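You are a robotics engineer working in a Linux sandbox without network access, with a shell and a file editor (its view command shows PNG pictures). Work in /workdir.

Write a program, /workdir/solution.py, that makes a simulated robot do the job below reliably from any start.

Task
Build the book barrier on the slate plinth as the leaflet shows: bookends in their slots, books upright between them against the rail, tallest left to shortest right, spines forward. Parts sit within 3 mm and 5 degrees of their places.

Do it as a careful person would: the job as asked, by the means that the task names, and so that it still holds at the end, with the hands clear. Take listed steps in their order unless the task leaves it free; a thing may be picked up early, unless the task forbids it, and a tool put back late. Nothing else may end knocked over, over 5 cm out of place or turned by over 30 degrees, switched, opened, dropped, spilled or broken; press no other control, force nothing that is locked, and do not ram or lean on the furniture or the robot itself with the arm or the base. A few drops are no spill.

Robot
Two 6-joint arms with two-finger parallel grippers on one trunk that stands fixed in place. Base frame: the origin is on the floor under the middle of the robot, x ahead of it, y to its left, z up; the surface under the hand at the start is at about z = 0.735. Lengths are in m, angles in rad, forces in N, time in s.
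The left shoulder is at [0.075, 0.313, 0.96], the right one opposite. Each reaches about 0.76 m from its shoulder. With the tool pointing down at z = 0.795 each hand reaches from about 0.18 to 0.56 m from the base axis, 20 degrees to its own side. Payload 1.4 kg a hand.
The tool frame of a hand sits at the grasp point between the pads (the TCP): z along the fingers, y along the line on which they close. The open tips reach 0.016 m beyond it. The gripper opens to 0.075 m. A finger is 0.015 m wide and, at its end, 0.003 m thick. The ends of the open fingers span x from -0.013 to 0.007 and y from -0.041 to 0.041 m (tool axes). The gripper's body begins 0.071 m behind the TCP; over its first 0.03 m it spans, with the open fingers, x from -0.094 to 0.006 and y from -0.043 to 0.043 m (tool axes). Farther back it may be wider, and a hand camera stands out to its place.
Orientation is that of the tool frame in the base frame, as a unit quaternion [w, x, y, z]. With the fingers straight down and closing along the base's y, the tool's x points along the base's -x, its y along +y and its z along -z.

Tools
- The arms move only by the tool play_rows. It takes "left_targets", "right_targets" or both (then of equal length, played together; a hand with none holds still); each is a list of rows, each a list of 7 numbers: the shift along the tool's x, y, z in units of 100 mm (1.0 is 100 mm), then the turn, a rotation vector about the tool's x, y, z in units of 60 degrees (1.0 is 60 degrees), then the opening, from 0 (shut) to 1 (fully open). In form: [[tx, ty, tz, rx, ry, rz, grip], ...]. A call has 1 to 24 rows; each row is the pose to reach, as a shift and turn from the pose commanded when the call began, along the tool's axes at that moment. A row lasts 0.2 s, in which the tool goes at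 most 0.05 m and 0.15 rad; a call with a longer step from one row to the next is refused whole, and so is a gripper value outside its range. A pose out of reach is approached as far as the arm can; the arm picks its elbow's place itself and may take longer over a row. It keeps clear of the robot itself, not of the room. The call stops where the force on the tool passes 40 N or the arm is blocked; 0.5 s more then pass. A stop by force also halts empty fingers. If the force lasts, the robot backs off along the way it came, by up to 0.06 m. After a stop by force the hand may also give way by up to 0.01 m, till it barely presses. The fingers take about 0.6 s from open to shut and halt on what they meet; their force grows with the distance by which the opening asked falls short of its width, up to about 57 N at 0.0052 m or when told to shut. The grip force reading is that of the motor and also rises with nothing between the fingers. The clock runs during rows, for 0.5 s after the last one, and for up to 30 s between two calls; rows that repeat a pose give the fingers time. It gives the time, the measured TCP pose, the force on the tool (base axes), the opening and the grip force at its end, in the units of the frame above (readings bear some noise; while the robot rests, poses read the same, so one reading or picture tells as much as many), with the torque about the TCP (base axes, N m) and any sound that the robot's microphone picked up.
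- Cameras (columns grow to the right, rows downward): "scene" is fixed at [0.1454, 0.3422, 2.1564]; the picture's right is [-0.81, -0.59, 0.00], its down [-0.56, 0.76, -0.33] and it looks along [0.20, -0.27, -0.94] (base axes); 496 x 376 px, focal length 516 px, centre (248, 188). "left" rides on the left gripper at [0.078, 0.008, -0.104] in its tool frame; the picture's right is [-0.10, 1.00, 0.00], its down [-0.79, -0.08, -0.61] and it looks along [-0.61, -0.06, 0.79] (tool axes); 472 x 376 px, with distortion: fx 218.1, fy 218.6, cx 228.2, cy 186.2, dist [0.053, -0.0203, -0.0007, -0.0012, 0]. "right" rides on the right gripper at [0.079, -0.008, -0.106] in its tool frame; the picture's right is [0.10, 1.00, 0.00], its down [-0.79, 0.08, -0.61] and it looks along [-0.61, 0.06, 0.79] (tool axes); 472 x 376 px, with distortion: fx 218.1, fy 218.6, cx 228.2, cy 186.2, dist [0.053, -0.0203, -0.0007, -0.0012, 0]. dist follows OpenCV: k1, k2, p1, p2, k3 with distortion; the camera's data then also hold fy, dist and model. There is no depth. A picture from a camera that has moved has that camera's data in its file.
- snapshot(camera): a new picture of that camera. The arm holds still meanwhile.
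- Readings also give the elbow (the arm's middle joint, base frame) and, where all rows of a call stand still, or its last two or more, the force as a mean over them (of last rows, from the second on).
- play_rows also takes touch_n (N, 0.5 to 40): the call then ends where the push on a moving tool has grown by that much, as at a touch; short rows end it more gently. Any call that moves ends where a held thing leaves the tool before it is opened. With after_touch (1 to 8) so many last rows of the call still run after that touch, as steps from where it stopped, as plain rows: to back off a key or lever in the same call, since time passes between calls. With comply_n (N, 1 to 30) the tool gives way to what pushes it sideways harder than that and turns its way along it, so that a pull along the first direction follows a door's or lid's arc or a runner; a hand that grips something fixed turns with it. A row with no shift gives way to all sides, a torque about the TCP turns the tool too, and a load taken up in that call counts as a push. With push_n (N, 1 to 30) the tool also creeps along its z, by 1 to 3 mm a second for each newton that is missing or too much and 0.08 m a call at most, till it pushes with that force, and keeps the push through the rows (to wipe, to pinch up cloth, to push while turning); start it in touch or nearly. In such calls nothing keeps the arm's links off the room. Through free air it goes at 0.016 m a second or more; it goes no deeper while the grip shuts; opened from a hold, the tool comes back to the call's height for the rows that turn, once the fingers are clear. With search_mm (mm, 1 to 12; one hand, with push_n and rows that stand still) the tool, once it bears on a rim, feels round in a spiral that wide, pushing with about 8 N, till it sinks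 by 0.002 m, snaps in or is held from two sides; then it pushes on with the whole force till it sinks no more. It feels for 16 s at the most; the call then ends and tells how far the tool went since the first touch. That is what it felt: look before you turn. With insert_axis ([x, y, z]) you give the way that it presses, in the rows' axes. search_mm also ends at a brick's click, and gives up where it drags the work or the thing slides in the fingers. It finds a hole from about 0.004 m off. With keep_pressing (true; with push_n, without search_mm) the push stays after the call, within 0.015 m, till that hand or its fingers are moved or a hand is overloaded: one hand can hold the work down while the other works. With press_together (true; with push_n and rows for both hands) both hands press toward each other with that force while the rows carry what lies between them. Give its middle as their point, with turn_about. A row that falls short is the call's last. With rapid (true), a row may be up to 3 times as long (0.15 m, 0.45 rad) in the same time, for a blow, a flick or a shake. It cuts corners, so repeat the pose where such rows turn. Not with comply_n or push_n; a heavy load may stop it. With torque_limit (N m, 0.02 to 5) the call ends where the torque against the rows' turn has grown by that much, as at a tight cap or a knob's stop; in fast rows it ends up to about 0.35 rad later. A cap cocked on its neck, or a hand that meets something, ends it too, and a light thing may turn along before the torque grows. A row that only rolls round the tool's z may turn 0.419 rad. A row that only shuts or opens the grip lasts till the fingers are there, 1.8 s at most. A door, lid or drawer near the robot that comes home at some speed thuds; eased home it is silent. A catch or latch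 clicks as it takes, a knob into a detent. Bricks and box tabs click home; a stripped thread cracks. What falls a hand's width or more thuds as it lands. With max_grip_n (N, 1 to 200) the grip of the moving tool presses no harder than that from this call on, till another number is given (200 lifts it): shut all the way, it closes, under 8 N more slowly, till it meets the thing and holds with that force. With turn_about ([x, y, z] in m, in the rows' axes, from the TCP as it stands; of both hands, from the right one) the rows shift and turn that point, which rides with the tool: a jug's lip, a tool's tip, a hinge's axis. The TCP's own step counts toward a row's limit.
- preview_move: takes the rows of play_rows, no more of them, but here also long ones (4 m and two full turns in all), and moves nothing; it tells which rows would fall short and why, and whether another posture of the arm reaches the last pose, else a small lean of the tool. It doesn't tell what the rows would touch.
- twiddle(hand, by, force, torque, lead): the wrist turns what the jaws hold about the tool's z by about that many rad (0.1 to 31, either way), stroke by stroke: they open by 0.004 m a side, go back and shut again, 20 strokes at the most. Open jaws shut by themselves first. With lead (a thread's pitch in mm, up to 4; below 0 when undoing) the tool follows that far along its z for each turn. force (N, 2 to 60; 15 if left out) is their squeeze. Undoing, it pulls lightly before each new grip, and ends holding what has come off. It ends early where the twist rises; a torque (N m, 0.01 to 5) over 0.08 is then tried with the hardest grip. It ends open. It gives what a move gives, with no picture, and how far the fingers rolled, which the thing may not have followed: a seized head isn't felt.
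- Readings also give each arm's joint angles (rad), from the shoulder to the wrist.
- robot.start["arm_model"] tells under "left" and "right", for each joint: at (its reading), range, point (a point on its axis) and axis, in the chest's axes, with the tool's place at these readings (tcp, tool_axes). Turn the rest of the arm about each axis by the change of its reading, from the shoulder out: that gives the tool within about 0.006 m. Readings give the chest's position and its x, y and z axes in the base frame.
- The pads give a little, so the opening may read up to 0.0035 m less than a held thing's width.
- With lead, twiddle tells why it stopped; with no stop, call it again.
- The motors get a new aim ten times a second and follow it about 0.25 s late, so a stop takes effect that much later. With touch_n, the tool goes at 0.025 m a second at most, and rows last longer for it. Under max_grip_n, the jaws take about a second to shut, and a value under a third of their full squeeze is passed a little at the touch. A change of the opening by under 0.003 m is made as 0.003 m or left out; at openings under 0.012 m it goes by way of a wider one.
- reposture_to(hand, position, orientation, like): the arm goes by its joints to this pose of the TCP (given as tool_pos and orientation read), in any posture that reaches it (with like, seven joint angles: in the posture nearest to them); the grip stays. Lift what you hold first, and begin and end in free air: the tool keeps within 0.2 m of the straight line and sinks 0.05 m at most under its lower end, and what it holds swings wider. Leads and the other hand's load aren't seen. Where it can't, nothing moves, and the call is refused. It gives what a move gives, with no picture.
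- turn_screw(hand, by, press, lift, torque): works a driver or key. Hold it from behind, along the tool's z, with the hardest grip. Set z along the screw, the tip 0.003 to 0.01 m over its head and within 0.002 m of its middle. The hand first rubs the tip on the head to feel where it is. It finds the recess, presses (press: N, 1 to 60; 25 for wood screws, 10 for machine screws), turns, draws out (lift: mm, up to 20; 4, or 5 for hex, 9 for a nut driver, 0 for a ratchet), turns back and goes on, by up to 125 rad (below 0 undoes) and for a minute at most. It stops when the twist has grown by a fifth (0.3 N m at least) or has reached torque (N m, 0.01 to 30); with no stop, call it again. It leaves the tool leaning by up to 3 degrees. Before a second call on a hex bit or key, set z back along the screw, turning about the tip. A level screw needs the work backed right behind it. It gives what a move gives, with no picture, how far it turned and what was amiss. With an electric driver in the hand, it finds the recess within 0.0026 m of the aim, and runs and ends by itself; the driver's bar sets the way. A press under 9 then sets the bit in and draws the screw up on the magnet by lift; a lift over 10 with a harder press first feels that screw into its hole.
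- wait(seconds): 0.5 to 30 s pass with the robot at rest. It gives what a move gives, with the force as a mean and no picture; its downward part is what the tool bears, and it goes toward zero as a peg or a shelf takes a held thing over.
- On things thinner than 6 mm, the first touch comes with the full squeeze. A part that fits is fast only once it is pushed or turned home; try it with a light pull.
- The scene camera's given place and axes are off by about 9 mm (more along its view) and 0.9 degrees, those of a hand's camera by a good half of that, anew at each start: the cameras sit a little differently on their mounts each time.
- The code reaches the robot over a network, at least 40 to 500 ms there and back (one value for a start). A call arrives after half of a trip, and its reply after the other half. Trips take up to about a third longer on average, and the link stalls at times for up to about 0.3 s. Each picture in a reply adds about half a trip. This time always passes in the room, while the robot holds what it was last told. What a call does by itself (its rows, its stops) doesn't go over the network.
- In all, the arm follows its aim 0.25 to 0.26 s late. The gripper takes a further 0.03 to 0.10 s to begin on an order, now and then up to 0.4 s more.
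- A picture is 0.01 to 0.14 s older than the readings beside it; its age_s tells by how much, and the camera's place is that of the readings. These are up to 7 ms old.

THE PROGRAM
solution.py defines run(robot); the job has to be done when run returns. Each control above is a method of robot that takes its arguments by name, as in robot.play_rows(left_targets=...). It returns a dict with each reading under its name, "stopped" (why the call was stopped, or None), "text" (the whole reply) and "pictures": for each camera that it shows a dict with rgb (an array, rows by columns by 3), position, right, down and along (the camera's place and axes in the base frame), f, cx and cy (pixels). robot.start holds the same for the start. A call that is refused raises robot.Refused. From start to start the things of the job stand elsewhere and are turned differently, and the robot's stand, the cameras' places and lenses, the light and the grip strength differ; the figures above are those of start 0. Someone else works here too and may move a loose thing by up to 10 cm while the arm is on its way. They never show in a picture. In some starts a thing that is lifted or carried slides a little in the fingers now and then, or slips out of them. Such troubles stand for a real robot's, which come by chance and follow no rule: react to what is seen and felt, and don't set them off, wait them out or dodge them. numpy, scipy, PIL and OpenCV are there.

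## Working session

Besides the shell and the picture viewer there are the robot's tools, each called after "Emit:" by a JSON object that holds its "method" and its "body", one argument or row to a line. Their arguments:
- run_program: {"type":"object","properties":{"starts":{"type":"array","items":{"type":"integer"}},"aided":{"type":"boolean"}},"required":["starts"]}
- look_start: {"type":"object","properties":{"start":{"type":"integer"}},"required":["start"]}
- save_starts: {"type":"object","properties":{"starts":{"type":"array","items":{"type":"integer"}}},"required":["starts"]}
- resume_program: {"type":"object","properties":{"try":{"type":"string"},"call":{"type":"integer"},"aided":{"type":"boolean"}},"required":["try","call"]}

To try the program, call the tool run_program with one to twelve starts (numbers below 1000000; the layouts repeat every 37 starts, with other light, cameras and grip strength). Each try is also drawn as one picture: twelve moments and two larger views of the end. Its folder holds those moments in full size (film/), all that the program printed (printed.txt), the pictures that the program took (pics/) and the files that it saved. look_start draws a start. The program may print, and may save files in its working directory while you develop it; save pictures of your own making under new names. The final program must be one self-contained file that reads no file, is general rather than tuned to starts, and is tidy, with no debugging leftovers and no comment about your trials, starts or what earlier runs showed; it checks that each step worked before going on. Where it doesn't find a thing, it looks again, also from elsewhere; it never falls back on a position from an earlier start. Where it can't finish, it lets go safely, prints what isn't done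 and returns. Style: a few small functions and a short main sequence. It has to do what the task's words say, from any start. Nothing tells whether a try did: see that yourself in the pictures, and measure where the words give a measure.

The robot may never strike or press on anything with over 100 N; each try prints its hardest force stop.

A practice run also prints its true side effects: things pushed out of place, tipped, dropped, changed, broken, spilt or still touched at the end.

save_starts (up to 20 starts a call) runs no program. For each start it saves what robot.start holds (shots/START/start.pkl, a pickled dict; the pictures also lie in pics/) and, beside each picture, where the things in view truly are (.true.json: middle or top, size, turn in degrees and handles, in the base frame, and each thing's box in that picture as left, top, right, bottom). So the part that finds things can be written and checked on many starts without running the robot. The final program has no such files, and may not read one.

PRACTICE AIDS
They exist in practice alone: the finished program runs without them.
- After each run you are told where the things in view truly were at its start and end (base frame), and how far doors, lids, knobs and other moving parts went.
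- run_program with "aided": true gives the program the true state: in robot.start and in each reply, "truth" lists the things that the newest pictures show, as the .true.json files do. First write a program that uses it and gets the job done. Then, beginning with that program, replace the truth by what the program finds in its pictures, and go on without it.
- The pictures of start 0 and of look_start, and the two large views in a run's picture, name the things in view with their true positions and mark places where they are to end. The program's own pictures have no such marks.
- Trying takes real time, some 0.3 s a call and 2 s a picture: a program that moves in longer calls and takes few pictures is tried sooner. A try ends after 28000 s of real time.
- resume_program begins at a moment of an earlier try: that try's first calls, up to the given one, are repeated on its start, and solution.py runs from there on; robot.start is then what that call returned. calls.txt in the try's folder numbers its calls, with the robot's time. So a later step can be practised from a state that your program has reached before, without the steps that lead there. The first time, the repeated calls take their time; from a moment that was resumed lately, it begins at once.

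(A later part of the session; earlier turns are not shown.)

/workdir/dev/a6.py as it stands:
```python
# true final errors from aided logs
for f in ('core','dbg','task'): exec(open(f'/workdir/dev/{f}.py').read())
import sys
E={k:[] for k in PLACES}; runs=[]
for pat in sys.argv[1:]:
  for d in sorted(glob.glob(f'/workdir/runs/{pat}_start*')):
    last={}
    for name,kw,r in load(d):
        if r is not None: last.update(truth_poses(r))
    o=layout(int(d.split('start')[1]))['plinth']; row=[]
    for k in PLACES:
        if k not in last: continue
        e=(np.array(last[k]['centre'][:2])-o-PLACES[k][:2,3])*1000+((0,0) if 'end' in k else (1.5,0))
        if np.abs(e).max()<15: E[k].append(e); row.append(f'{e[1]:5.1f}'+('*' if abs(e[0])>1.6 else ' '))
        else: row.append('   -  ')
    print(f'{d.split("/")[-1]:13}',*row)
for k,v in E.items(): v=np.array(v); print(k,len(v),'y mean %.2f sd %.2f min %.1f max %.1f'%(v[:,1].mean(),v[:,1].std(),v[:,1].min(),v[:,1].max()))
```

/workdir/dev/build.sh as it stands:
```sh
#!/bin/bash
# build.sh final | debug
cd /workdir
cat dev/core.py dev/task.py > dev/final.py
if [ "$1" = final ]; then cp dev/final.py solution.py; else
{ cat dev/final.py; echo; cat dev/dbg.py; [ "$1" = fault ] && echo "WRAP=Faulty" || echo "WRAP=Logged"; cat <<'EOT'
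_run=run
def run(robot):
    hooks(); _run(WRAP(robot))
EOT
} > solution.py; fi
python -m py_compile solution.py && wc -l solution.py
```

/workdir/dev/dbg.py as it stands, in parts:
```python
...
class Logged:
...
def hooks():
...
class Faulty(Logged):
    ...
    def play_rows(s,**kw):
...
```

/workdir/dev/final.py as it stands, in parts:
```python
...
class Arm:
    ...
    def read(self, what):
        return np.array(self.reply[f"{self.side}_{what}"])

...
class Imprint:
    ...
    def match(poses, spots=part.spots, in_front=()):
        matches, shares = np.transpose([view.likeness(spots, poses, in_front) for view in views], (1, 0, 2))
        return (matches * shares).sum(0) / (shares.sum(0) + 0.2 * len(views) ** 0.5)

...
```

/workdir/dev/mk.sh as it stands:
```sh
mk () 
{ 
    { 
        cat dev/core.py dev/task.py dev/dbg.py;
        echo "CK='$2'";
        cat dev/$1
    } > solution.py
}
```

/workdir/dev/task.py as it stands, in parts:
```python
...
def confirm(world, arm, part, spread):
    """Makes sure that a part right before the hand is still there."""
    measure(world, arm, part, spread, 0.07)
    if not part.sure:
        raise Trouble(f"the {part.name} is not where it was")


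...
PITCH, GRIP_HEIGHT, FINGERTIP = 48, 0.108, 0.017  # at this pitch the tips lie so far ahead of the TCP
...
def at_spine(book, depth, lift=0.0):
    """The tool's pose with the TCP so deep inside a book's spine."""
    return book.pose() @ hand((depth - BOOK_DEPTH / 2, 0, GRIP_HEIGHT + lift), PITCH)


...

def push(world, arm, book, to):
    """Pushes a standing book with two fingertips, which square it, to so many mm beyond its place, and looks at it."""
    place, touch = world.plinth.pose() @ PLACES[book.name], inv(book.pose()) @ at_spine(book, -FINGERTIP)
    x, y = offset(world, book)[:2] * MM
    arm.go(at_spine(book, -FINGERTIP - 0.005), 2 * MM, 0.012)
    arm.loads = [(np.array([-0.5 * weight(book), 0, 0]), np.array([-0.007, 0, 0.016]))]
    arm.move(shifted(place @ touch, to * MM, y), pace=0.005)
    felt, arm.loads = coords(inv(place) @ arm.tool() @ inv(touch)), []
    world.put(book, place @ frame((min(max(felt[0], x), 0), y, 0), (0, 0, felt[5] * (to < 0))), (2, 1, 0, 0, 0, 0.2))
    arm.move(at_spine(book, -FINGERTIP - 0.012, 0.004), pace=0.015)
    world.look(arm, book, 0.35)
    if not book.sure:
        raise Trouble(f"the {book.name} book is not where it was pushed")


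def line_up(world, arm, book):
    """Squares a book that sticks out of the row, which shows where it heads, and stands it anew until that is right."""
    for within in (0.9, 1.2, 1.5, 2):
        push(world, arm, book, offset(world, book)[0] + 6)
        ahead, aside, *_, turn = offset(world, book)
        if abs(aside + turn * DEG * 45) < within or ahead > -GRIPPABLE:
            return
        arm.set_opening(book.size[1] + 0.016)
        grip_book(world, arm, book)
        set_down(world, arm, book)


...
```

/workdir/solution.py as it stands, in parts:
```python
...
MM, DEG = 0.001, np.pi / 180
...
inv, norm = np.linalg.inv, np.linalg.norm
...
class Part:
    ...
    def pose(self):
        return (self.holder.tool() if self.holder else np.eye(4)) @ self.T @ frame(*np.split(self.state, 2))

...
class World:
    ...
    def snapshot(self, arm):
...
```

```bash
cd /workdir && python - <<'EOF'
import glob,re,numpy as np
rows={}
for d in sorted(glob.glob('runs/0[34][0-9]_start*')):
    if d[5:8] not in ('036','037','039','041','046'): continue
    L=open(d+'/notes.txt').read().splitlines()
    idx=[i for i,l in enumerate(L) if l.startswith('>> push')]
    for i in idx:
        j=i+1
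        while j<len(L) and not L[j].startswith(('>>','==','PRINT')): j+=1
        if j<len(L) and L[j].startswith('=='):
            mv=[l for l in L[i:j] if re.match(r'#\d+ [lr] at',l)]
            l=mv[-2]; e=np.array(l.split('err [')[1].split(']')[0].split(),float); F=np.array(l.split('F [')[1].split(']')[0].split(),float)
            rows.setdefault(L[i].split()[2],[]).append((*e,*F))
for k,v in rows.items():
    v=np.array(v); print(k,len(v),'mean',v.mean(0).round(1),'min',v.min(0).round(1),'max',v.max(0).round(1))
EOF
```

```text
black 51 mean [-2.5  0.2  1.4 -2.6 -0.5 -0. ] min [-3.3 -2.  -1.  -4.4 -3.3 -1.3] max [-1.9  2.1  3.7  1.3  5.   1.1]
white 50 mean [-4.   0.5 -2.3 -2.9  0.3 -0.2] min [-4.7 -1.  -4.  -4.4 -1.3 -1.2] max [-3.4  5.2  0.2 -1.8  1.2  0.8]
green 50 mean [-3.1 -0.   0.7 -2.6 -0.7 -0. ] min [-4.4 -2.5 -2.6 -3.8 -3.  -0.9] max [-2.1  1.4  3.  -1.3  3.   1. ]
yellow 50 mean [-3.6  0.6 -1.5 -2.4  0.2 -0. ] min [-4.5 -0.7 -4.2 -3.6 -2.4 -2.1] max [-2.7  4.4  0.9 -0.4  2.3  0.9]
blue 50 mean [-3.7  0.3 -1.  -2.7  0.4  0.2] min [-4.9 -1.8 -3.9 -4.8 -1.  -0.9] max [-2.9  3.4  1.3 -1.3  1.7  1.2]
pink 50 mean [-3.3 -0.4 -0.6 -2.1 -0.4  0. ] min [-4.7 -3.6 -5.  -3.3 -1.8 -0.9] max [-0.5  0.9  1.5 -1.1  1.5  1.3]
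brown 50 mean [-3.2  0.1 -0.1 -2.3  0.5 -0. ] min [-4.1 -2.1 -2.2 -3.7 -1.8 -1.3] max [-1.9  5.1  2.2 -1.1  2.9  1. ]
orange 50 mean [-3.2 -0.5 -1.  -2.1 -0.2  0.1] min [-4.6 -4.3 -4.8 -3.4 -1.4 -1.4] max [ 0.1  1.3  1.  -1.   1.2  1.3]
```

```bash
cd /workdir && cat > dev/x6.py <<'EOF'
import numpy as np
from scipy.spatial.transform import Rotation
def run(robot):
    r=robot.wait(seconds=0.5)
    R=Rotation.from_quat(np.roll(r['right_orientation'],-1)).as_matrix()
    def go(d,pace=0.005):
        d=np.array(d)/1000; n=max(1,int(np.ceil(np.linalg.norm(d)/pace)))
        rows=[[*(10*R.T@d*(i+1)/n).tolist(),0,0,0,0.16] for i in range(n)]
        r=robot.play_rows(right_targets=rows+rows[-1:]); print(d*1000,r['right_tool_pos'],r['right_contact_force'],r['stopped'])
    def show():
        t=robot.snapshot(camera='right')['truth']
        if isinstance(t,dict): t=[x for v in t.values() for x in (v if isinstance(v,list) else [v])]
        print([(x['name'][:6],x['centre'],x['yaw'],x['tilt']) for x in t if isinstance(x,dict) and x.get('name','')[:4] in('oran','brow') and 'book' in x['name']])
    show()
    for drop in DROPS:
        go((0,0,-drop),0.015); go((36,0,0)); show(); go((-36,0,0),0.015); show(); go((0,0,drop),0.015)
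EOF
(cat dev/x6.py; echo "DROPS=(4,4,50)") > solution.py
```

```text
(no output)
```

Emit:
{"method": "resume_program", "body": {
  "try": "045_start312",
  "call": 541,
  "aided": true
}}

```text
start 312: the program ran to its end; ended at 711 s after 20 calls; force stops 0; side effects: none; picture: runs/047_start312/film.png
truly, at the start (base frame, m): granite bookend middle [0.65, 0.284, 0.826], turned -90.0 degrees; granite bookend middle [0.65, -0.256, 0.826], turned -90.0 degrees; black pocket book middle [0.487, -0.249, 0.837], turned -90.0 degrees; white pocket book middle [0.487, 0.338, 0.833], turned -90.0 degrees; green pocket book middle [0.487, -0.371, 0.829], turned -90.0 degrees; yellow pocket book middle [0.487, 0.216, 0.825], turned -90.0 degrees; blue pocket book middle [0.475, 0.399, 0.821], turned -90.0 degrees; pink pocket book middle [0.475, -0.31, 0.817], turned -90.0 degrees; brown pocket book middle [0.475, 0.277, 0.813], turned -90.0 degrees; orange pocket book middle [0.475, -0.188, 0.809], turned -90.0 degrees; brown shipping box back bottom flap middle [0.411, -0.291, 0.612], turned to 0.0 degrees (shut 90.0, open 0.0)
truly, at the end (base frame, m): granite bookend middle [0.475, 0.134, 0.837], turned -90.0 degrees; granite bookend middle [0.65, -0.256, 0.826], turned -90.0 degrees; black pocket book middle [0.478, 0.109, 0.861], turned -90.0 degrees; white pocket book middle [0.478, 0.079, 0.857], turned -90.0 degrees; green pocket book middle [0.478, 0.052, 0.853], turned -90.0 degrees; yellow pocket book middle [0.478, 0.025, 0.849], turned -90.0 degrees; blue pocket book middle [0.478, -0.003, 0.845], turned -90.0 degrees; pink pocket book middle [0.478, -0.029, 0.841], turned -90.0 degrees; brown pocket book middle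 [0.478, -0.057, 0.837], turned -89.0 degrees; orange pocket book middle [0.478, -0.083, 0.833], turned -90.0 degrees; slate plinth middle [0.48, 0.014, 0.77], turned -90.0 degrees; green project board middle [0.555, 0.014, 0.745], turned -90.0 degrees; brown shipping box left bottom flap middle [0.415, -0.086, 0.609], turned to 0.0 degrees (shut 90.0, open 0.0); brown shipping box front bottom flap middle [0.411, -0.121, 0.602], turned to 0.0 degrees (shut 90.0, open 0.0); small brown board middle [0.508, 0.249, 0.604], turned 0.0 degrees
truly, parts that move: brown shipping box back bottom flap turns from 90 (shut) to 0 (open) degrees: 0 at the start, 0 to 0 on the way, 0 at the end; brown shipping box left bottom flap turns from 90 (shut) to 0 (open) degrees: 0 at the start, 0 to 0 on the way, 0 at the end; brown shipping box front bottom flap turns from 90 (shut) to 0 (open) degrees: 0 at the start, 0 to 0 on the way, 0 at the end
[('brown ', [0.478, -0.056, 0.837], -90.0, 0), ('orange', [0.465, -0.083, 0.833], -90.0, 0)]
[ 0.  0. -4.] [0.3882, -0.0742, 0.8847] [-0.4, -0.3, 0.0] None
[36.  0.  0.] [0.4212, -0.078, 0.8849] [-2.5, -1.2, 0.2] None
[('brown ', [0.478, -0.055, 0.837], -91.0, 0), ('orange', [0.493, -0.083, 0.849], -90.0, 22)]
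[-36.   0.   0.] [0.389, -0.0765, 0.8826] [-0.1, 0.8, 0.1] None
[('brown ', [0.478, -0.055, 0.837], -91.0, 0), ('orange', [0.469, -0.084, 0.833], -90.0, 0)]
[0. 0. 4.] [0.3892, -0.0759, 0.8853] [0.0, 0.2, -0.8] None
[ 0.  0. -4.] [0.3907, -0.0742, 0.8865] [-0.7, 0.6, 0.5] None
[36.  0.  0.] [0.4109, -0.0749, 0.8812] [-6.6, -1.8, 1.4] None
[('brown ', [0.479, -0.055, 0.839], -90.0, 2), ('orange', [0.483, -0.083, 0.839], -90.0, 6)]
[-36.   0.   0.] [0.3896, -0.0758, 0.8835] [-0.2, -0.1, -0.7] None
[('brown ', [0.478, -0.057, 0.837], -89.0, 0), ('orange', [0.478, -0.084, 0.833], -89.0, 0)]
[0. 0. 4.] [0.3903, -0.0745, 0.8883] [1.0, -0.2, -0.2] None
[  0.   0. -50.] [0.3926, -0.0726, 0.8431] [-0.1, -0.1, 0.3] None
[36.  0.  0.] [0.4046, -0.0718, 0.8372] [-14.6, -3.6, 8.3] None
[('brown ', [0.479, -0.054, 0.838], -91.0, 2), ('orange', [0.478, -0.083, 0.833], -90.0, 0)]
[-36.   0.   0.] [0.3916, -0.075, 0.8374] [1.2, 0.4, 0.2] None
[('brown ', [0.478, -0.057, 0.837], -89.0, 0), ('orange', [0.478, -0.083, 0.833], -90.0, 0)]
[ 0.  0. 50.] [0.3909, -0.0757, 0.8869] [0.9, -0.6, 0.2] None
```

```bash
cd /workdir && (sed 's/36,0,0/29,0,0/g' dev/x6.py; echo "DROPS=(50,)") > solution.py
```

```text
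(no output)
```

Emit:
{"method": "resume_program", "body": {
  "try": "045_start312",
  "call": 541,
  "aided": true
}}

```text
start 312: the program ran to its end; ended at 699 s after 8 calls; force stops 0; side effects: none; picture: runs/048_start312/film.png
truly, at the start (base frame, m): granite bookend middle [0.65, 0.284, 0.826], turned -90.0 degrees; granite bookend middle [0.65, -0.256, 0.826], turned -90.0 degrees; black pocket book middle [0.487, -0.249, 0.837], turned -90.0 degrees; white pocket book middle [0.487, 0.338, 0.833], turned -90.0 degrees; green pocket book middle [0.487, -0.371, 0.829], turned -90.0 degrees; yellow pocket book middle [0.487, 0.216, 0.825], turned -90.0 degrees; blue pocket book middle [0.475, 0.399, 0.821], turned -90.0 degrees; pink pocket book middle [0.475, -0.31, 0.817], turned -90.0 degrees; brown pocket book middle [0.475, 0.277, 0.813], turned -90.0 degrees; orange pocket book middle [0.475, -0.188, 0.809], turned -90.0 degrees; brown shipping box back bottom flap middle [0.411, -0.291, 0.612], turned to 0.0 degrees (shut 90.0, open 0.0)
truly, at the end (base frame, m): granite bookend middle [0.475, 0.134, 0.837], turned -90.0 degrees; granite bookend middle [0.65, -0.256, 0.826], turned -90.0 degrees; black pocket book middle [0.478, 0.109, 0.861], turned -90.0 degrees; white pocket book middle [0.478, 0.079, 0.857], turned -90.0 degrees; green pocket book middle [0.478, 0.052, 0.853], turned -90.0 degrees; yellow pocket book middle [0.478, 0.025, 0.849], turned -90.0 degrees; blue pocket book middle [0.478, -0.003, 0.845], turned -90.0 degrees; pink pocket book middle [0.478, -0.029, 0.841], turned -90.0 degrees; brown pocket book middle [0.478, -0.056, 0.837], turned -90.0 degrees; orange pocket book middle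 [0.478, -0.083, 0.833], turned -90.0 degrees; slate plinth middle [0.48, 0.014, 0.77], turned -90.0 degrees; green project board middle [0.555, 0.014, 0.745], turned -90.0 degrees
truly, parts that move: brown shipping box back bottom flap turns from 90 (shut) to 0 (open) degrees: 0 at the start, 0 to 0 on the way, 0 at the end
[('brown ', [0.478, -0.056, 0.837], -90.0, 0), ('orange', [0.465, -0.083, 0.833], -90.0, 0)]
[  0.   0. -50.] [0.3882, -0.074, 0.839] [-1.6, -0.2, 0.7] None
[29.  0.  0.] [0.4041, -0.0738, 0.8362] [-12.0, -1.8, 5.9] None
[('brown ', [0.479, -0.055, 0.838], -91.0, 1), ('orange', [0.478, -0.083, 0.833], -90.0, 0)]
[-29.   0.   0.] [0.3914, -0.0763, 0.8371] [0.0, -0.5, 0.0] None
[('brown ', [0.478, -0.056, 0.837], -90.0, 0), ('orange', [0.478, -0.083, 0.833], -90.0, 0)]
[ 0.  0. 50.] [0.3897, -0.0752, 0.8872] [-0.2, -0.6, -0.1] None
```

```bash
cd /workdir && (sed 's/36,0,0/20,0,0/g' dev/x6.py; echo "DROPS=(34,)") > solution.py
```

```text
(no output)
```

Emit:
{"method": "resume_program", "body": {
  "try": "045_start312",
  "call": 541,
  "aided": true
}}

```text
start 312: the program ran to its end; ended at 698 s after 8 calls; force stops 0; side effects: bb orange is still touched; picture: runs/049_start312/film.png
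truly, at the start (base frame, m): granite bookend middle [0.65, 0.284, 0.826], turned -90.0 degrees; granite bookend middle [0.65, -0.256, 0.826], turned -90.0 degrees; black pocket book middle [0.487, -0.249, 0.837], turned -90.0 degrees; white pocket book middle [0.487, 0.338, 0.833], turned -90.0 degrees; green pocket book middle [0.487, -0.371, 0.829], turned -90.0 degrees; yellow pocket book middle [0.487, 0.216, 0.825], turned -90.0 degrees; blue pocket book middle [0.475, 0.399, 0.821], turned -90.0 degrees; pink pocket book middle [0.475, -0.31, 0.817], turned -90.0 degrees; brown pocket book middle [0.475, 0.277, 0.813], turned -90.0 degrees; orange pocket book middle [0.475, -0.188, 0.809], turned -90.0 degrees; brown shipping box back bottom flap middle [0.411, -0.291, 0.612], turned to 0.0 degrees (shut 90.0, open 0.0)
truly, at the end (base frame, m): granite bookend middle [0.475, 0.134, 0.837], turned -90.0 degrees; granite bookend middle [0.65, -0.256, 0.826], turned -90.0 degrees; black pocket book middle [0.478, 0.109, 0.861], turned -90.0 degrees; white pocket book middle [0.478, 0.079, 0.857], turned -90.0 degrees; green pocket book middle [0.478, 0.052, 0.853], turned -90.0 degrees; yellow pocket book middle [0.478, 0.025, 0.849], turned -90.0 degrees; blue pocket book middle [0.478, -0.003, 0.845], turned -90.0 degrees; pink pocket book middle [0.478, -0.029, 0.841], turned -90.0 degrees; brown pocket book middle [0.478, -0.056, 0.837], turned -90.0 degrees; orange pocket book middle [0.466, -0.083, 0.833], turned -90.0 degrees; slate plinth middle [0.48, 0.014, 0.77], turned -90.0 degrees; green project board middle [0.555, 0.014, 0.745], turned -90.0 degrees
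truly, parts that move: brown shipping box back bottom flap turns from 90 (shut) to 0 (open) degrees: 0 at the start, 0 to 0 on the way, 0 at the end
[('brown ', [0.478, -0.056, 0.837], -90.0, 0), ('orange', [0.465, -0.083, 0.833], -90.0, 0)]
[  0.   0. -34.] [0.3879, -0.0735, 0.8557] [-1.6, -0.8, 0.4] None
[20.  0.  0.] [0.4048, -0.075, 0.8536] [-3.1, 0.0, 1.0] None
[('brown ', [0.478, -0.056, 0.837], -90.0, 0), ('orange', [0.485, -0.083, 0.846], -90.0, 16)]
[-20.   0.   0.] [0.3889, -0.0753, 0.8516] [-0.4, -0.4, 0.0] None
[('brown ', [0.478, -0.056, 0.837], -90.0, 0), ('orange', [0.466, -0.083, 0.833], -90.0, 0)]
[ 0.  0. 34.] [0.389, -0.0752, 0.8859] [0.0, -0.3, -0.2] None
```

```bash
cd /workdir && (sed 's/36,0,0/20,0,0/g' dev/x6.py; echo "DROPS=(54,)") > solution.py
```

```text
(no output)
```

Emit:
{"method": "resume_program", "body": {
  "try": "045_start312",
  "call": 541,
  "aided": true
}}

```text
start 312: the program ran to its end; ended at 699 s after 8 calls; force stops 0; side effects: none; picture: runs/050_start312/film.png
truly, at the start (base frame, m): granite bookend middle [0.65, 0.284, 0.826], turned -90.0 degrees; granite bookend middle [0.65, -0.256, 0.826], turned -90.0 degrees; black pocket book middle [0.487, -0.249, 0.837], turned -90.0 degrees; white pocket book middle [0.487, 0.338, 0.833], turned -90.0 degrees; green pocket book middle [0.487, -0.371, 0.829], turned -90.0 degrees; yellow pocket book middle [0.487, 0.216, 0.825], turned -90.0 degrees; blue pocket book middle [0.475, 0.399, 0.821], turned -90.0 degrees; pink pocket book middle [0.475, -0.31, 0.817], turned -90.0 degrees; brown pocket book middle [0.475, 0.277, 0.813], turned -90.0 degrees; orange pocket book middle [0.475, -0.188, 0.809], turned -90.0 degrees;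 brown shipping box back bottom flap middle [0.411, -0.291, 0.612], turned to 0.0 degrees (shut 90.0, open 0.0)
truly, at the end (base frame, m): granite bookend middle [0.475, 0.134, 0.837], turned -90.0 degrees; granite bookend middle [0.65, -0.256, 0.826], turned -90.0 degrees; black pocket book middle [0.478, 0.109, 0.861], turned -90.0 degrees; white pocket book middle [0.478, 0.079, 0.857], turned -90.0 degrees; green pocket book middle [0.478, 0.052, 0.853], turned -90.0 degrees; yellow pocket book middle [0.478, 0.025, 0.849], turned -90.0 degrees; blue pocket book middle [0.478, -0.003, 0.845], turned -90.0 degrees; pink pocket book middle [0.478, -0.029, 0.841], turned -90.0 degrees; brown pocket book middle [0.478, -0.057, 0.837], turned -89.0 degrees; orange pocket book middle [0.478, -0.083, 0.833], turned -89.0 degrees; slate plinth middle [0.48, 0.014, 0.77], turned -90.0 degrees; green project board middle [0.555, 0.014, 0.745], turned -90.0 degrees
truly, parts that move: brown shipping box back bottom flap turns from 90 (shut) to 0 (open) degrees: 0 at the start, 0 to 0 on the way, 0 at the end
[('brown ', [0.478, -0.056, 0.837], -90.0, 0), ('orange', [0.465, -0.083, 0.833], -90.0, 0)]
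[  0.   0. -54.] [0.3889, -0.0749, 0.8349] [-1.1, 0.6, 0.5] None
[20.  0.  0.] [0.4031, -0.0753, 0.8319] [-5.9, -0.8, 2.6] None
[('brown ', [0.479, -0.056, 0.838], -90.0, 1), ('orange', [0.478, -0.083, 0.833], -89.0, 0)]
[-20.   0.   0.] [0.3913, -0.0756, 0.8333] [1.1, 0.3, -0.3] None
[('brown ', [0.478, -0.057, 0.837], -89.0, 0), ('orange', [0.478, -0.083, 0.833], -89.0, 0)]
[ 0.  0. 54.] [0.3907, -0.0761, 0.8872] [0.2, -0.4, 0.0] None
```

```bash
cd /workdir && cp dev/task.py dev/task_044.py && python - <<'EOF'
p='dev/task.py'; s=open(p).read()
def rep(a,b):
    global s
    assert s.count(a)==1,a
    s=s.replace(a,b)
rep("def push(world, arm, book, to):","def push(world, arm, book, to, lift=0.0):")
rep("inv(book.pose()) @ at_spine(book, -FINGERTIP)\n","inv(book.pose()) @ at_spine(book, -FINGERTIP, lift)\n")
rep("at_spine(book, -FINGERTIP - 0.005), 2 * MM","at_spine(book, -FINGERTIP - 0.005, lift), 2 * MM")
rep("at_spine(book, -FINGERTIP - 0.012, 0.004)","at_spine(book, -FINGERTIP - 0.012, lift + 0.004)")
rep("""        line_up(world, arm, book)
    else:
        confirm(world, arm, book, (3, 1.5, 0, 0, 0, 0.3))
    push(world, arm, book, 4)
""","""        line_up(world, arm, book)
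        push(world, arm, book, 4)
    else:
        confirm(world, arm, book, (3, 1.5, 0, 0, 0, 0.3))
        push(world, arm, book, 3, -0.05)  # low down, so that it does not tip if its foot has caught
""")
open(p,'w').write(s)
EOF
cat > dev/x7.py <<'EOF'
_run=run
def run(robot):
    hooks(); p0=push
    def short(W,arm,book,to,lift=0.0): p0(W,arm,book,-12 if to==4 else to,lift)
    globals()['push']=short
    _run(Logged(robot))
EOF
source dev/mk.sh; mk x7.py ''; python -m py_compile solution.py && awk 'length>120' dev/task.py | wc -l; python -c "
for n in (148,149,151,170): print(n,n%37)"
```

```text
0
148 0
149 1
151 3
170 22
```

Emit:
{"method": "run_program", "body": {
  "starts": [148,149,151,170],
  "aided": true
}}

```text
start 148: the program ran to its end; ended at 1126 s after 665 calls; force stops 0; side effects: none; picture: runs/051_start148/film.png
truly, at the start (base frame, m): granite bookend middle [0.6, 0.284, 0.826], turned -90.0 degrees; granite bookend middle [0.6, -0.256, 0.826], turned -90.0 degrees; black pocket book middle [0.437, -0.249, 0.837], turned -90.0 degrees; white pocket book middle [0.437, 0.338, 0.833], turned -90.0 degrees; green pocket book middle [0.437, -0.371, 0.829], turned -90.0 degrees; yellow pocket book middle [0.437, 0.216, 0.825], turned -90.0 degrees; blue pocket book middle [0.425, 0.399, 0.821], turned -90.0 degrees; pink pocket book middle [0.425, -0.31, 0.817], turned -90.0 degrees; brown pocket book middle [0.425, 0.277, 0.813], turned -90.0 degrees; orange pocket book middle [0.425, -0.188, 0.809], turned -90.0 degrees
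truly, at the end (base frame, m): granite bookend middle [0.425, 0.134, 0.837], turned -90.0 degrees; granite bookend middle [0.425, -0.105, 0.837], turned -90.0 degrees; black pocket book middle [0.427, 0.109, 0.861], turned -91.0 degrees; white pocket book middle [0.427, 0.077, 0.857], turned -90.0 degrees; green pocket book middle [0.427, 0.048, 0.853], turned -90.0 degrees; yellow pocket book middle [0.428, 0.022, 0.849], turned -90.0 degrees; blue pocket book middle [0.428, -0.003, 0.845], turned -90.0 degrees; pink pocket book middle [0.428, -0.029, 0.841], turned -90.0 degrees; brown pocket book middle [0.428, -0.055, 0.837], turned -90.0 degrees; orange pocket book middle [0.428, -0.082, 0.833], turned -90.0 degrees
Starting over with the black: the black book is not at the rail.
Starting over with the white: the white book is not at the rail.
Starting over with the green: the green book is not at the rail.
Starting over with the yellow: the yellow book is not at the rail.
Starting over with the blue: the blue book is not at the rail.
Starting over with the pink: the pink book is not at the rail.
Starting over with the brown: the brown book is not at the rail.
Starting over with the orange: the orange book is not at the rail.
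The barrier stands; all parts are in place.

start 149: the program ran to its end; ended at 935 s after 593 calls; force stops 0; side effects: none; picture: runs/051_start149/film.png
truly, at the start (base frame, m): granite bookend middle [0.65, 0.284, 0.826], turned -90.0 degrees; granite bookend middle [0.65, -0.256, 0.826], turned -90.0 degrees; black pocket book middle [0.487, -0.249, 0.837], turned -90.0 degrees; white pocket book middle [0.487, 0.338, 0.833], turned -90.0 degrees; green pocket book middle [0.487, -0.371, 0.829], turned -90.0 degrees; yellow pocket book middle [0.487, 0.216, 0.825], turned -90.0 degrees; blue pocket book middle [0.475, 0.399, 0.821], turned -90.0 degrees; pink pocket book middle [0.475, -0.31, 0.817], turned -90.0 degrees; brown pocket book middle [0.475, 0.277, 0.813], turned -90.0 degrees; orange pocket book middle [0.475, -0.188, 0.809], turned -90.0 degrees; brown shipping box back bottom flap middle [0.411, -0.291, 0.612], turned to 0.0 degrees (shut 90.0, open 0.0)
truly, at the end (base frame, m): granite bookend middle [0.476, 0.134, 0.837], turned -90.0 degrees; granite bookend middle [0.475, -0.105, 0.837], turned -90.0 degrees; black pocket book middle [0.477, 0.107, 0.861], turned -90.0 degrees; white pocket book middle [0.478, 0.077, 0.857], turned -89.0 degrees; green pocket book middle [0.477, 0.05, 0.853], turned -89.0 degrees; yellow pocket book middle [0.478, 0.023, 0.849], turned -89.0 degrees; blue pocket book middle [0.478, -0.003, 0.845], turned -90.0 degrees; pink pocket book middle [0.478, -0.029, 0.841], turned -90.0 degrees; brown pocket book middle [0.479, -0.056, 0.837], turned -90.0 degrees; orange pocket book middle [0.479, -0.083, 0.833], turned -90.0 degrees
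truly, parts that move: brown shipping box back bottom flap turns from 90 (shut) to 0 (open) degrees: 0 at the start, 0 to 0 on the way, 0 at the end; brown shipping box left bottom flap turns from 90 (shut) to 0 (open) degrees: 0 at the start, 0 to 0 on the way, 0 at the end; brown shipping box left wall turns from 90 (shut) to 0 (open) degrees: 2 at the start, 2 to 2 on the way, 2 at the end; brown shipping box front bottom flap turns from 90 (shut) to 0 (open) degrees: 0 at the start, 0 to 0 on the way, 0 at the end
Starting over with the black: the black book is not at the rail.
Starting over with the white: the white book is not at the rail.
Starting over with the green: the green book is not at the rail.
Starting over with the green: the left arm is held back.
Starting over with the green: the green book is not where it was pushed.
Starting over with the yellow: the yellow book is not at the rail.
Starting over with the blue: the blue book is not at the rail.
Starting over with the pink: the pink book is not at the rail.
Starting over with the brown: the brown book is not at the rail.
Starting over with the orange: the orange book is not at the rail.
The barrier stands; all parts are in place.

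start 151: the program ran to its end; ended at 937 s after 653 calls; force stops 0; side effects: none; picture: runs/051_start151/film.png
truly, at the start (base frame, m): granite bookend middle [0.6, 0.334, 0.826], turned -90.0 degrees; granite bookend middle [0.6, -0.206, 0.826], turned -90.0 degrees; black pocket book middle [0.437, -0.199, 0.837], turned -90.0 degrees; white pocket book middle [0.437, 0.388, 0.833], turned -90.0 degrees; green pocket book middle [0.437, -0.321, 0.829], turned -90.0 degrees; yellow pocket book middle [0.437, 0.266, 0.825], turned -90.0 degrees; blue pocket book middle [0.425, 0.449, 0.821], turned -90.0 degrees; pink pocket book middle [0.425, -0.26, 0.817], turned -90.0 degrees; brown pocket book middle [0.425, 0.327, 0.813], turned -90.0 degrees; orange pocket book middle [0.425, -0.138, 0.809], turned -90.0 degrees; label feeder middle [0.458, 0.41, 0.646], turned 0.0 degrees
truly, at the end (base frame, m): granite bookend middle [0.425, 0.184, 0.837], turned -90.0 degrees; granite bookend middle [0.425, -0.056, 0.837], turned -90.0 degrees; black pocket book middle [0.427, 0.156, 0.861], turned -90.0 degrees; white pocket book middle [0.427, 0.126, 0.857], turned -90.0 degrees; green pocket book middle [0.427, 0.098, 0.853], turned -90.0 degrees; yellow pocket book middle [0.428, 0.071, 0.849], turned -90.0 degrees; blue pocket book middle [0.428, 0.046, 0.845], turned -90.0 degrees; pink pocket book middle [0.428, 0.02, 0.841], turned -90.0 degrees; brown pocket book middle [0.428, -0.005, 0.837], turned -90.0 degrees; orange pocket book middle [0.428, -0.034, 0.833], turned -90.0 degrees; label feeder middle [0.458, 0.41, 0.646], turned 0.0 degrees; slate plinth middle [0.43, 0.064, 0.77], turned -90.0 degrees; old mobile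 phone middle [0.376, 0.209, 0.619], turned 0.0 degrees
truly, parts that move: brown shipping box left bottom flap turns from 90 (shut) to 0 (open) degrees: 0 at the start, 0 to 0 on the way, 0 at the end; brown shipping box front bottom flap turns from 90 (shut) to 0 (open) degrees: 0 at the start, 0 to 0 on the way, 0 at the end
Starting over with the black: the black book is not at the rail.
Starting over with the white: the white book is not at the rail.
Starting over with the green: the green book is not at the rail.
Starting over with the yellow: the yellow book is not at the rail.
Starting over with the blue: the blue book is not at the rail.
Starting over with the pink: stopped in row 6 (right hand): the held thing left the tool; the commanded pose is now the measured one.
Starting over with the pink: the pink book is not at the rail.
Starting over with the brown: the brown book is not at the rail.
Starting over with the orange: the orange book is not at the rail.
The barrier stands; all parts are in place.

start 170: the program ran to its end; ended at 1169 s after 703 calls; force stops 1, the hardest at 40 N; side effects: none; picture: runs/051_start170/film.png
truly, at the start (base frame, m): granite bookend middle [0.65, 0.334, 0.826], turned -90.0 degrees; granite bookend middle [0.65, -0.206, 0.826], turned -90.0 degrees; black pocket book middle [0.487, -0.199, 0.837], turned -90.0 degrees; white pocket book middle [0.487, 0.388, 0.833], turned -90.0 degrees; green pocket book middle [0.487, -0.321, 0.829], turned -90.0 degrees; yellow pocket book middle [0.487, 0.266, 0.825], turned -90.0 degrees; blue pocket book middle [0.475, 0.449, 0.821], turned -90.0 degrees; pink pocket book middle [0.475, -0.26, 0.817], turned -90.0 degrees; brown pocket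 book middle [0.475, 0.327, 0.813], turned -90.0 degrees; orange pocket book middle [0.475, -0.138, 0.809], turned -90.0 degrees; brown shipping box back bottom flap middle [0.411, -0.241, 0.612], turned to 0.0 degrees (shut 90.0, open 0.0)
truly, at the end (base frame, m): granite bookend middle [0.475, 0.184, 0.837], turned -90.0 degrees; granite bookend middle [0.475, -0.055, 0.837], turned -90.0 degrees; black pocket book middle [0.477, 0.158, 0.861], turned -91.0 degrees; white pocket book middle [0.477, 0.128, 0.857], turned -91.0 degrees; green pocket book middle [0.477, 0.099, 0.853], turned -90.0 degrees; yellow pocket book middle [0.478, 0.072, 0.849], turned -90.0 degrees; blue pocket book middle [0.478, 0.046, 0.845], turned -90.0 degrees; pink pocket book middle [0.478, 0.019, 0.841], turned -90.0 degrees; brown pocket book middle [0.478, -0.007, 0.837], turned -90.0 degrees; orange pocket book middle [0.478, -0.032, 0.833], turned -90.0 degrees; slate plinth middle [0.481, 0.064, 0.77], turned -90.0 degrees
truly, parts that move: brown shipping box back bottom flap turns from 90 (shut) to 0 (open) degrees: 0 at the start, 0 to 0 on the way, 0 at the end; brown shipping box left bottom flap turns from 90 (shut) to 0 (open) degrees: 0 at the start, 0 to 0 on the way, 0 at the end; brown shipping box front bottom flap turns from 90 (shut) to 0 (open) degrees: 0 at the start, 0 to 0 on the way, 0 at the end
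Starting over with the black: the black book is not at the rail.
Starting over with the white: the white book is not at the rail.
Starting over with the green: the green book is not at the rail.
Starting over with the green: stopped in row 3 (left hand): the force on the tool passed its limit at 40 N (the readings are from after the stop); the commanded pose is now the measured one.
Starting over with the yellow: the yellow book is not at the rail.
Starting over with the blue: the blue book is not at the rail.
Starting over with the pink: the pink book is not at the rail.
Starting over with the brown: the brown book is not at the rail.
Starting over with the orange: the orange book is not at the rail.
The barrier stands; all parts are in place.
```

```bash
cd /workdir && for s in 149 170; do grep -B8 -m1 -E "PRINT.*(held back|force on the tool)" runs/051_start$s/notes.txt | cut -c1-150; done; python dev/a6.py 051 | head -4
```

```text
      off green [-12.    0.3   0.    0.    0.   -0.1]
      green: est [-12.   36.7 109. ] rot [ 0.   0.  -0.1]  true [-14.  36. 109.] yaw 0.0 tilt 0  diff [2.  0.7 0. ]
>> push green
#209 l at [391.5  45.8 836.2] err [ 4.7 -4.9 10.2] [-1.2 -1.5  0.3] F [-1.9 -0.1  3.3] g 0.012
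#210 l at [391.6  46.  835.5] err [ 4.9 -4.8  9.5] [-1.2 -1.9 -0.2] F [-1.7 -0.2  2.5] g 0.012
#211 l at [391.   48.1 833.7] err [ 4.3 -2.6  7.7] [-0.8 -1.9  0.2] F [-3.3 -0.5  4.4] g 0.012
#212 l at [377.3  62.2 807.8] err [ -9.4  11.4 -18.2] [2.4 3.8 0.2] F [ 0.  -0.5  0.1] g 0.012
!! push the left arm is held back
PRINT Starting over with the green: the left arm is held back.
#310 l at [369.4  97.9 901.2] err [ 1.7 -1.   0.6] [-0.4  0.  -0.1] F [0.3 0.1 0.4] g 0.0751
#311 l at [367.5  99.5 889.1] err [-0.3  0.6  1.1] [-0.1  0.1 -0.1] F [-0.7 -0.2 -0.6] g 0.0439
#312 look left placed=True plih:184/0.62/0.47 blak:76/0.68/0.38 whie:96/0.59/0.38 gren:106/0.76/0.35 yelw:152/0.76/0.75 bron:21/0.14/0.03 orae:66/0.62
      off green [-12.4  -0.6   0.    0.    0.   -0. ]
      green: est [-12.4  35.8 109. ] rot [ 0.  0. -0.]  true [-15.  36. 109.] yaw 0.0 tilt 0  diff [ 2.6 -0.2  0. ]
>> push green
#313 l at [373.7  97.8 835.8] err [-1.  -1.3  9.8] [-0.2 -0.3  0.2] F [-0.7 -0.5 -1.5] g 0.0119 stops so far: 1, the hardest at 40 N stopped in row 3 
!! push stopped in row 3 (left hand): the force on the tool passed its limit at 40 N (the readings are from after the stop); the commanded pose is now
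PRINT Starting over with the green: stopped in row 3 (left hand): the force on the tool passed its limit at 40 N (the readings are from after the stop
051_start148    0.6    1.2   -1.6   -2.4   -1.2    0.5    1.2    1.4    1.1    0.4 
051_start149    0.6   -0.8   -1.6   -0.4   -0.2    0.5    1.2    0.4    0.1    0.4 
051_start151    0.6   -1.8   -2.6   -2.4   -2.2   -0.5    0.2    1.4   -0.9   -0.6 
051_start170    0.6    0.2   -0.6   -1.4   -1.2   -0.5   -0.8   -0.6    1.1    0.4 
```

```bash
cd /workdir && python - <<'EOF'
p='dev/task.py'; s=open(p).read()
a="        push(world, arm, book, 3, -0.05)  # low down, so that it does not tip if its foot has caught\n"
b="        push(world, arm, book, 4, min(book.size[2] - 0.18, 0))  # as low as the row allows, lest it tip if it catches\n"
assert a in s
open(p,'w').write(s.replace(a,b))
p='dev/x7.py'; s=open(p).read()
s=s.replace("def short(W,arm,book,to,lift=0.0): p0(W,arm,book,-12 if to==4 else to,lift)","def short(W,arm,book,to,*lift): p0(W,arm,book,-12 if to==4 and not lift else to,*lift)")
open(p,'w').write(s)
EOF
source dev/mk.sh; mk x7.py ''; python -m py_compile solution.py && awk 'length>120' dev/task.py | wc -l
```

```text
0
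```

Emit:
{"method": "run_program", "body": {
  "starts": [148,149,151,170],
  "aided": true
}}

```text
start 148: the program ran to its end; ended at 1069 s after 603 calls; force stops 0; side effects: none; picture: runs/052_start148/film.png
truly, at the start (base frame, m): granite bookend middle [0.6, 0.284, 0.826], turned -90.0 degrees; granite bookend middle [0.6, -0.256, 0.826], turned -90.0 degrees; black pocket book middle [0.437, -0.249, 0.837], turned -90.0 degrees; white pocket book middle [0.437, 0.338, 0.833], turned -90.0 degrees; green pocket book middle [0.437, -0.371, 0.829], turned -90.0 degrees; yellow pocket book middle [0.437, 0.216, 0.825], turned -90.0 degrees; blue pocket book middle [0.425, 0.399, 0.821], turned -90.0 degrees; pink pocket book middle [0.425, -0.31, 0.817], turned -90.0 degrees; brown pocket book middle [0.425, 0.277, 0.813], turned -90.0 degrees; orange pocket book middle [0.425, -0.188, 0.809], turned -90.0 degrees
truly, at the end (base frame, m): granite bookend middle [0.425, 0.133, 0.837], turned -90.0 degrees; granite bookend middle [0.425, -0.105, 0.837], turned -90.0 degrees; black pocket book middle [0.428, 0.108, 0.861], turned -90.0 degrees; white pocket book middle [0.428, 0.079, 0.857], turned -90.0 degrees; green pocket book middle [0.428, 0.051, 0.853], turned -90.0 degrees; yellow pocket book middle [0.428, 0.023, 0.849], turned -90.0 degrees; blue pocket book middle [0.428, -0.004, 0.845], turned -90.0 degrees; pink pocket book middle [0.428, -0.029, 0.841], turned -90.0 degrees; brown pocket book middle [0.428, -0.057, 0.837], turned -90.0 degrees; orange pocket book middle [0.428, -0.083, 0.833], turned -90.0 degrees
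Starting over with the black: the black book is not at the rail.
Starting over with the white: the white book is not at the rail.
Starting over with the green: the green book is not at the rail.
Starting over with the yellow: the yellow book is not at the rail.
Starting over with the blue: the blue book is not at the rail.
Starting over with the pink: the pink book is not at the rail.
Starting over with the brown: the brown book is not at the rail.
Starting over with the orange: the orange book is not at the rail.
The barrier stands; all parts are in place.

start 149: the program ran to its end; ended at 1072 s after 675 calls; force stops 0; side effects: none; picture: runs/052_start149/film.png
truly, at the start (base frame, m): granite bookend middle [0.65, 0.284, 0.826], turned -90.0 degrees; granite bookend middle [0.65, -0.256, 0.826], turned -90.0 degrees; black pocket book middle [0.487, -0.249, 0.837], turned -90.0 degrees; white pocket book middle [0.487, 0.338, 0.833], turned -90.0 degrees; green pocket book middle [0.487, -0.371, 0.829], turned -90.0 degrees; yellow pocket book middle [0.487, 0.216, 0.825], turned -90.0 degrees; blue pocket book middle [0.475, 0.399, 0.821], turned -90.0 degrees; pink pocket book middle [0.475, -0.31, 0.817], turned -90.0 degrees; brown pocket book middle [0.475, 0.277, 0.813], turned -90.0 degrees; orange pocket book middle [0.475, -0.188, 0.809], turned -90.0 degrees; brown shipping box back bottom flap middle [0.411, -0.291, 0.612], turned to 0.0 degrees (shut 90.0, open 0.0)
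truly, at the end (base frame, m): granite bookend middle [0.476, 0.134, 0.837], turned -90.0 degrees; granite bookend middle [0.475, -0.105, 0.837], turned -90.0 degrees; black pocket book middle [0.478, 0.109, 0.861], turned -90.0 degrees; white pocket book middle [0.478, 0.079, 0.857], turned -90.0 degrees; green pocket book middle [0.478, 0.051, 0.853], turned -90.0 degrees; yellow pocket book middle [0.478, 0.025, 0.849], turned -90.0 degrees; blue pocket book middle [0.478, -0.003, 0.845], turned -90.0 degrees; pink pocket book middle [0.478, -0.029, 0.841], turned -90.0 degrees; brown pocket book middle [0.478, -0.055, 0.837], turned -90.0 degrees; orange pocket book middle [0.478, -0.083, 0.833], turned -90.0 degrees
truly, parts that move: brown shipping box back bottom flap turns from 90 (shut) to 0 (open) degrees: 0 at the start, 0 to 0 on the way, 0 at the end; brown shipping box left bottom flap turns from 90 (shut) to 0 (open) degrees: 0 at the start, 0 to 0 on the way, 0 at the end; brown shipping box left wall turns from 90 (shut) to 0 (open) degrees: 2 at the start, 2 to 2 on the way, 2 at the end; brown shipping box front bottom flap turns from 90 (shut) to 0 (open) degrees: 0 at the start, 0 to 0 on the way, 0 at the end
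Starting over with the black: the black book is not at the rail.
Starting over with the white: the white book is not at the rail.
Starting over with the green: the green book is not at the rail.
Starting over with the yellow: the yellow book is not at the rail.
Starting over with the blue: the blue book is not at the rail.
Starting over with the pink: the pink book is not at the rail.
Starting over with the brown: the brown book is not at the rail.
Starting over with the orange: the orange book is not at the rail.
The barrier stands; all parts are in place.

start 151: the program ran to its end; ended at 1024 s after 697 calls; force stops 0; side effects: none; picture: runs/052_start151/film.png
truly, at the start (base frame, m): granite bookend middle [0.6, 0.334, 0.826], turned -90.0 degrees; granite bookend middle [0.6, -0.206, 0.826], turned -90.0 degrees; black pocket book middle [0.437, -0.199, 0.837], turned -90.0 degrees; white pocket book middle [0.437, 0.388, 0.833], turned -90.0 degrees; green pocket book middle [0.437, -0.321, 0.829], turned -90.0 degrees; yellow pocket book middle [0.437, 0.266, 0.825], turned -90.0 degrees; blue pocket book middle [0.425, 0.449, 0.821], turned -90.0 degrees; pink pocket book middle [0.425, -0.26, 0.817], turned -90.0 degrees; brown pocket book middle [0.425, 0.327, 0.813], turned -90.0 degrees; orange pocket book middle [0.425, -0.138, 0.809], turned -90.0 degrees; label feeder middle [0.458, 0.41, 0.646], turned 0.0 degrees
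truly, at the end (base frame, m): granite bookend middle [0.425, 0.183, 0.837], turned -90.0 degrees; granite bookend middle [0.425, -0.055, 0.837], turned -90.0 degrees; black pocket book middle [0.428, 0.158, 0.861], turned -90.0 degrees; white pocket book middle [0.428, 0.129, 0.857], turned -90.0 degrees; green pocket book middle [0.428, 0.102, 0.853], turned -90.0 degrees; yellow pocket book middle [0.428, 0.074, 0.849], turned -90.0 degrees; blue pocket book middle [0.428, 0.046, 0.845], turned -90.0 degrees; pink pocket book middle [0.428, 0.021, 0.841], turned -90.0 degrees; brown pocket book middle [0.428, -0.006, 0.837], turned -90.0 degrees; orange pocket book middle [0.428, -0.033, 0.833], turned -90.0 degrees; label feeder middle [0.458, 0.41, 0.646], turned 0.0 degrees; slate plinth middle [0.43, 0.064, 0.77], turned -90.0 degrees; old mobile phone middle [0.376, 0.209, 0.619], turned 0.0 degrees
truly, parts that move: brown shipping box left bottom flap turns from 90 (shut) to 0 (open) degrees: 0 at the start, 0 to 0 on the way, 0 at the end; brown shipping box front bottom flap turns from 90 (shut) to 0 (open) degrees: 0 at the start, 0 to 0 on the way, 0 at the end
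Starting over with the black: the black book is not at the rail.
Starting over with the white: the white book is not at the rail.
Starting over with the green: stopped in row 12 (right hand): the held thing left the tool; the commanded pose is now the measured one.
Starting over with the green: the green book is not at the rail.
Starting over with the yellow: the yellow book is not at the rail.
Starting over with the blue: the blue book is not at the rail.
Starting over with the pink: the pink book is not at the rail.
Starting over with the brown: the brown book is not at the rail.
Starting over with the orange: the orange book is not at the rail.
The barrier stands; all parts are in place.

start 170: the program ran to its end; ended at 1277 s after 759 calls; force stops 0; side effects: none; picture: runs/052_start170/film.png
truly, at the start (base frame, m): granite bookend middle [0.65, 0.334, 0.826], turned -90.0 degrees; granite bookend middle [0.65, -0.206, 0.826], turned -90.0 degrees; black pocket book middle [0.487, -0.199, 0.837], turned -90.0 degrees; white pocket book middle [0.487, 0.388, 0.833], turned -90.0 degrees; green pocket book middle [0.487, -0.321, 0.829], turned -90.0 degrees; yellow pocket book middle [0.487, 0.266, 0.825], turned -90.0 degrees; blue pocket book middle [0.475, 0.449, 0.821], turned -90.0 degrees; pink pocket book middle [0.475, -0.26, 0.817], turned -90.0 degrees; brown pocket book middle [0.475, 0.327, 0.813], turned -90.0 degrees; orange pocket book middle [0.475, -0.138, 0.809], turned -90.0 degrees; brown shipping box back bottom flap middle [0.411, -0.241, 0.612], turned to 0.0 degrees (shut 90.0, open 0.0)
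truly, at the end (base frame, m): granite bookend middle [0.475, 0.183, 0.837], turned -91.0 degrees; granite bookend middle [0.475, -0.056, 0.837], turned -90.0 degrees; black pocket book middle [0.478, 0.159, 0.861], turned -90.0 degrees; white pocket book middle [0.478, 0.129, 0.857], turned -90.0 degrees; green pocket book middle [0.478, 0.102, 0.853], turned -90.0 degrees; yellow pocket book middle [0.478, 0.073, 0.849], turned -90.0 degrees; blue pocket book middle [0.478, 0.047, 0.845], turned -90.0 degrees; pink pocket book middle [0.478, 0.019, 0.841], turned -90.0 degrees; brown pocket book middle [0.478, -0.007, 0.837], turned -90.0 degrees; orange pocket book middle [0.478, -0.032, 0.833], turned -90.0 degrees; brown shipping box back bottom flap middle [0.411, -0.241, 0.612], turned to 0.0 degrees (shut 90.0, open 0.0); slate plinth middle [0.48, 0.064, 0.77], turned -90.0 degrees
truly, parts that move: brown shipping box back bottom flap turns from 90 (shut) to 0 (open) degrees: 0 at the start, 0 to 0 on the way, 0 at the end; brown shipping box left bottom flap turns from 90 (shut) to 0 (open) degrees: 0 at the start, 0 to 0 on the way, 0 at the end; brown shipping box front bottom flap turns from 90 (shut) to 0 (open) degrees: 0 at the start, 0 to 0 on the way, 0 at the end
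Starting over with the black: the black book is not at the rail.
Starting over with the white: the white book is not at the rail.
Starting over with the green: the green book is not at the rail.
Starting over with the yellow: the yellow book is not at the rail.
Starting over with the blue: the blue book is not at the rail.
Starting over with the pink: the pink book is not at the rail.
Starting over with the brown: the brown book is not at the rail.
Starting over with the orange: the orange book is not at the rail.
The barrier stands; all parts are in place.
```

```bash
cd /workdir && dev/build.sh final && cp solution.py dev/solution_053.py && diff dev/solution_044.py solution.py; grep -nE "open\(|pickle|truth|imwrite|TODO|start[0-9]" solution.py; python -m pyflakes solution.py 2>&1 | head
```

```text
1176 solution.py
1020c1020
< def push(world, arm, book, to):
---
> def push(world, arm, book, to, lift=0.0):
1022c1022
<     place, touch = world.plinth.pose() @ PLACES[book.name], inv(book.pose()) @ at_spine(book, -FINGERTIP)
---
>     place, touch = world.plinth.pose() @ PLACES[book.name], inv(book.pose()) @ at_spine(book, -FINGERTIP, lift)
1024c1024
<     arm.go(at_spine(book, -FINGERTIP - 0.005), 2 * MM, 0.012)
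---
>     arm.go(at_spine(book, -FINGERTIP - 0.005, lift), 2 * MM, 0.012)
1029c1029
<     arm.move(at_spine(book, -FINGERTIP - 0.012, 0.004), pace=0.015)
---
>     arm.move(at_spine(book, -FINGERTIP - 0.012, lift + 0.004), pace=0.015)
1054a1055
>         push(world, arm, book, 4)
1057c1058
<     push(world, arm, book, 4)
---
>         push(world, arm, book, 4, min(book.size[2] - 0.18, 0))  # as low as the row allows, lest it tip if it catches
python3.13: No module named pyflakes
```

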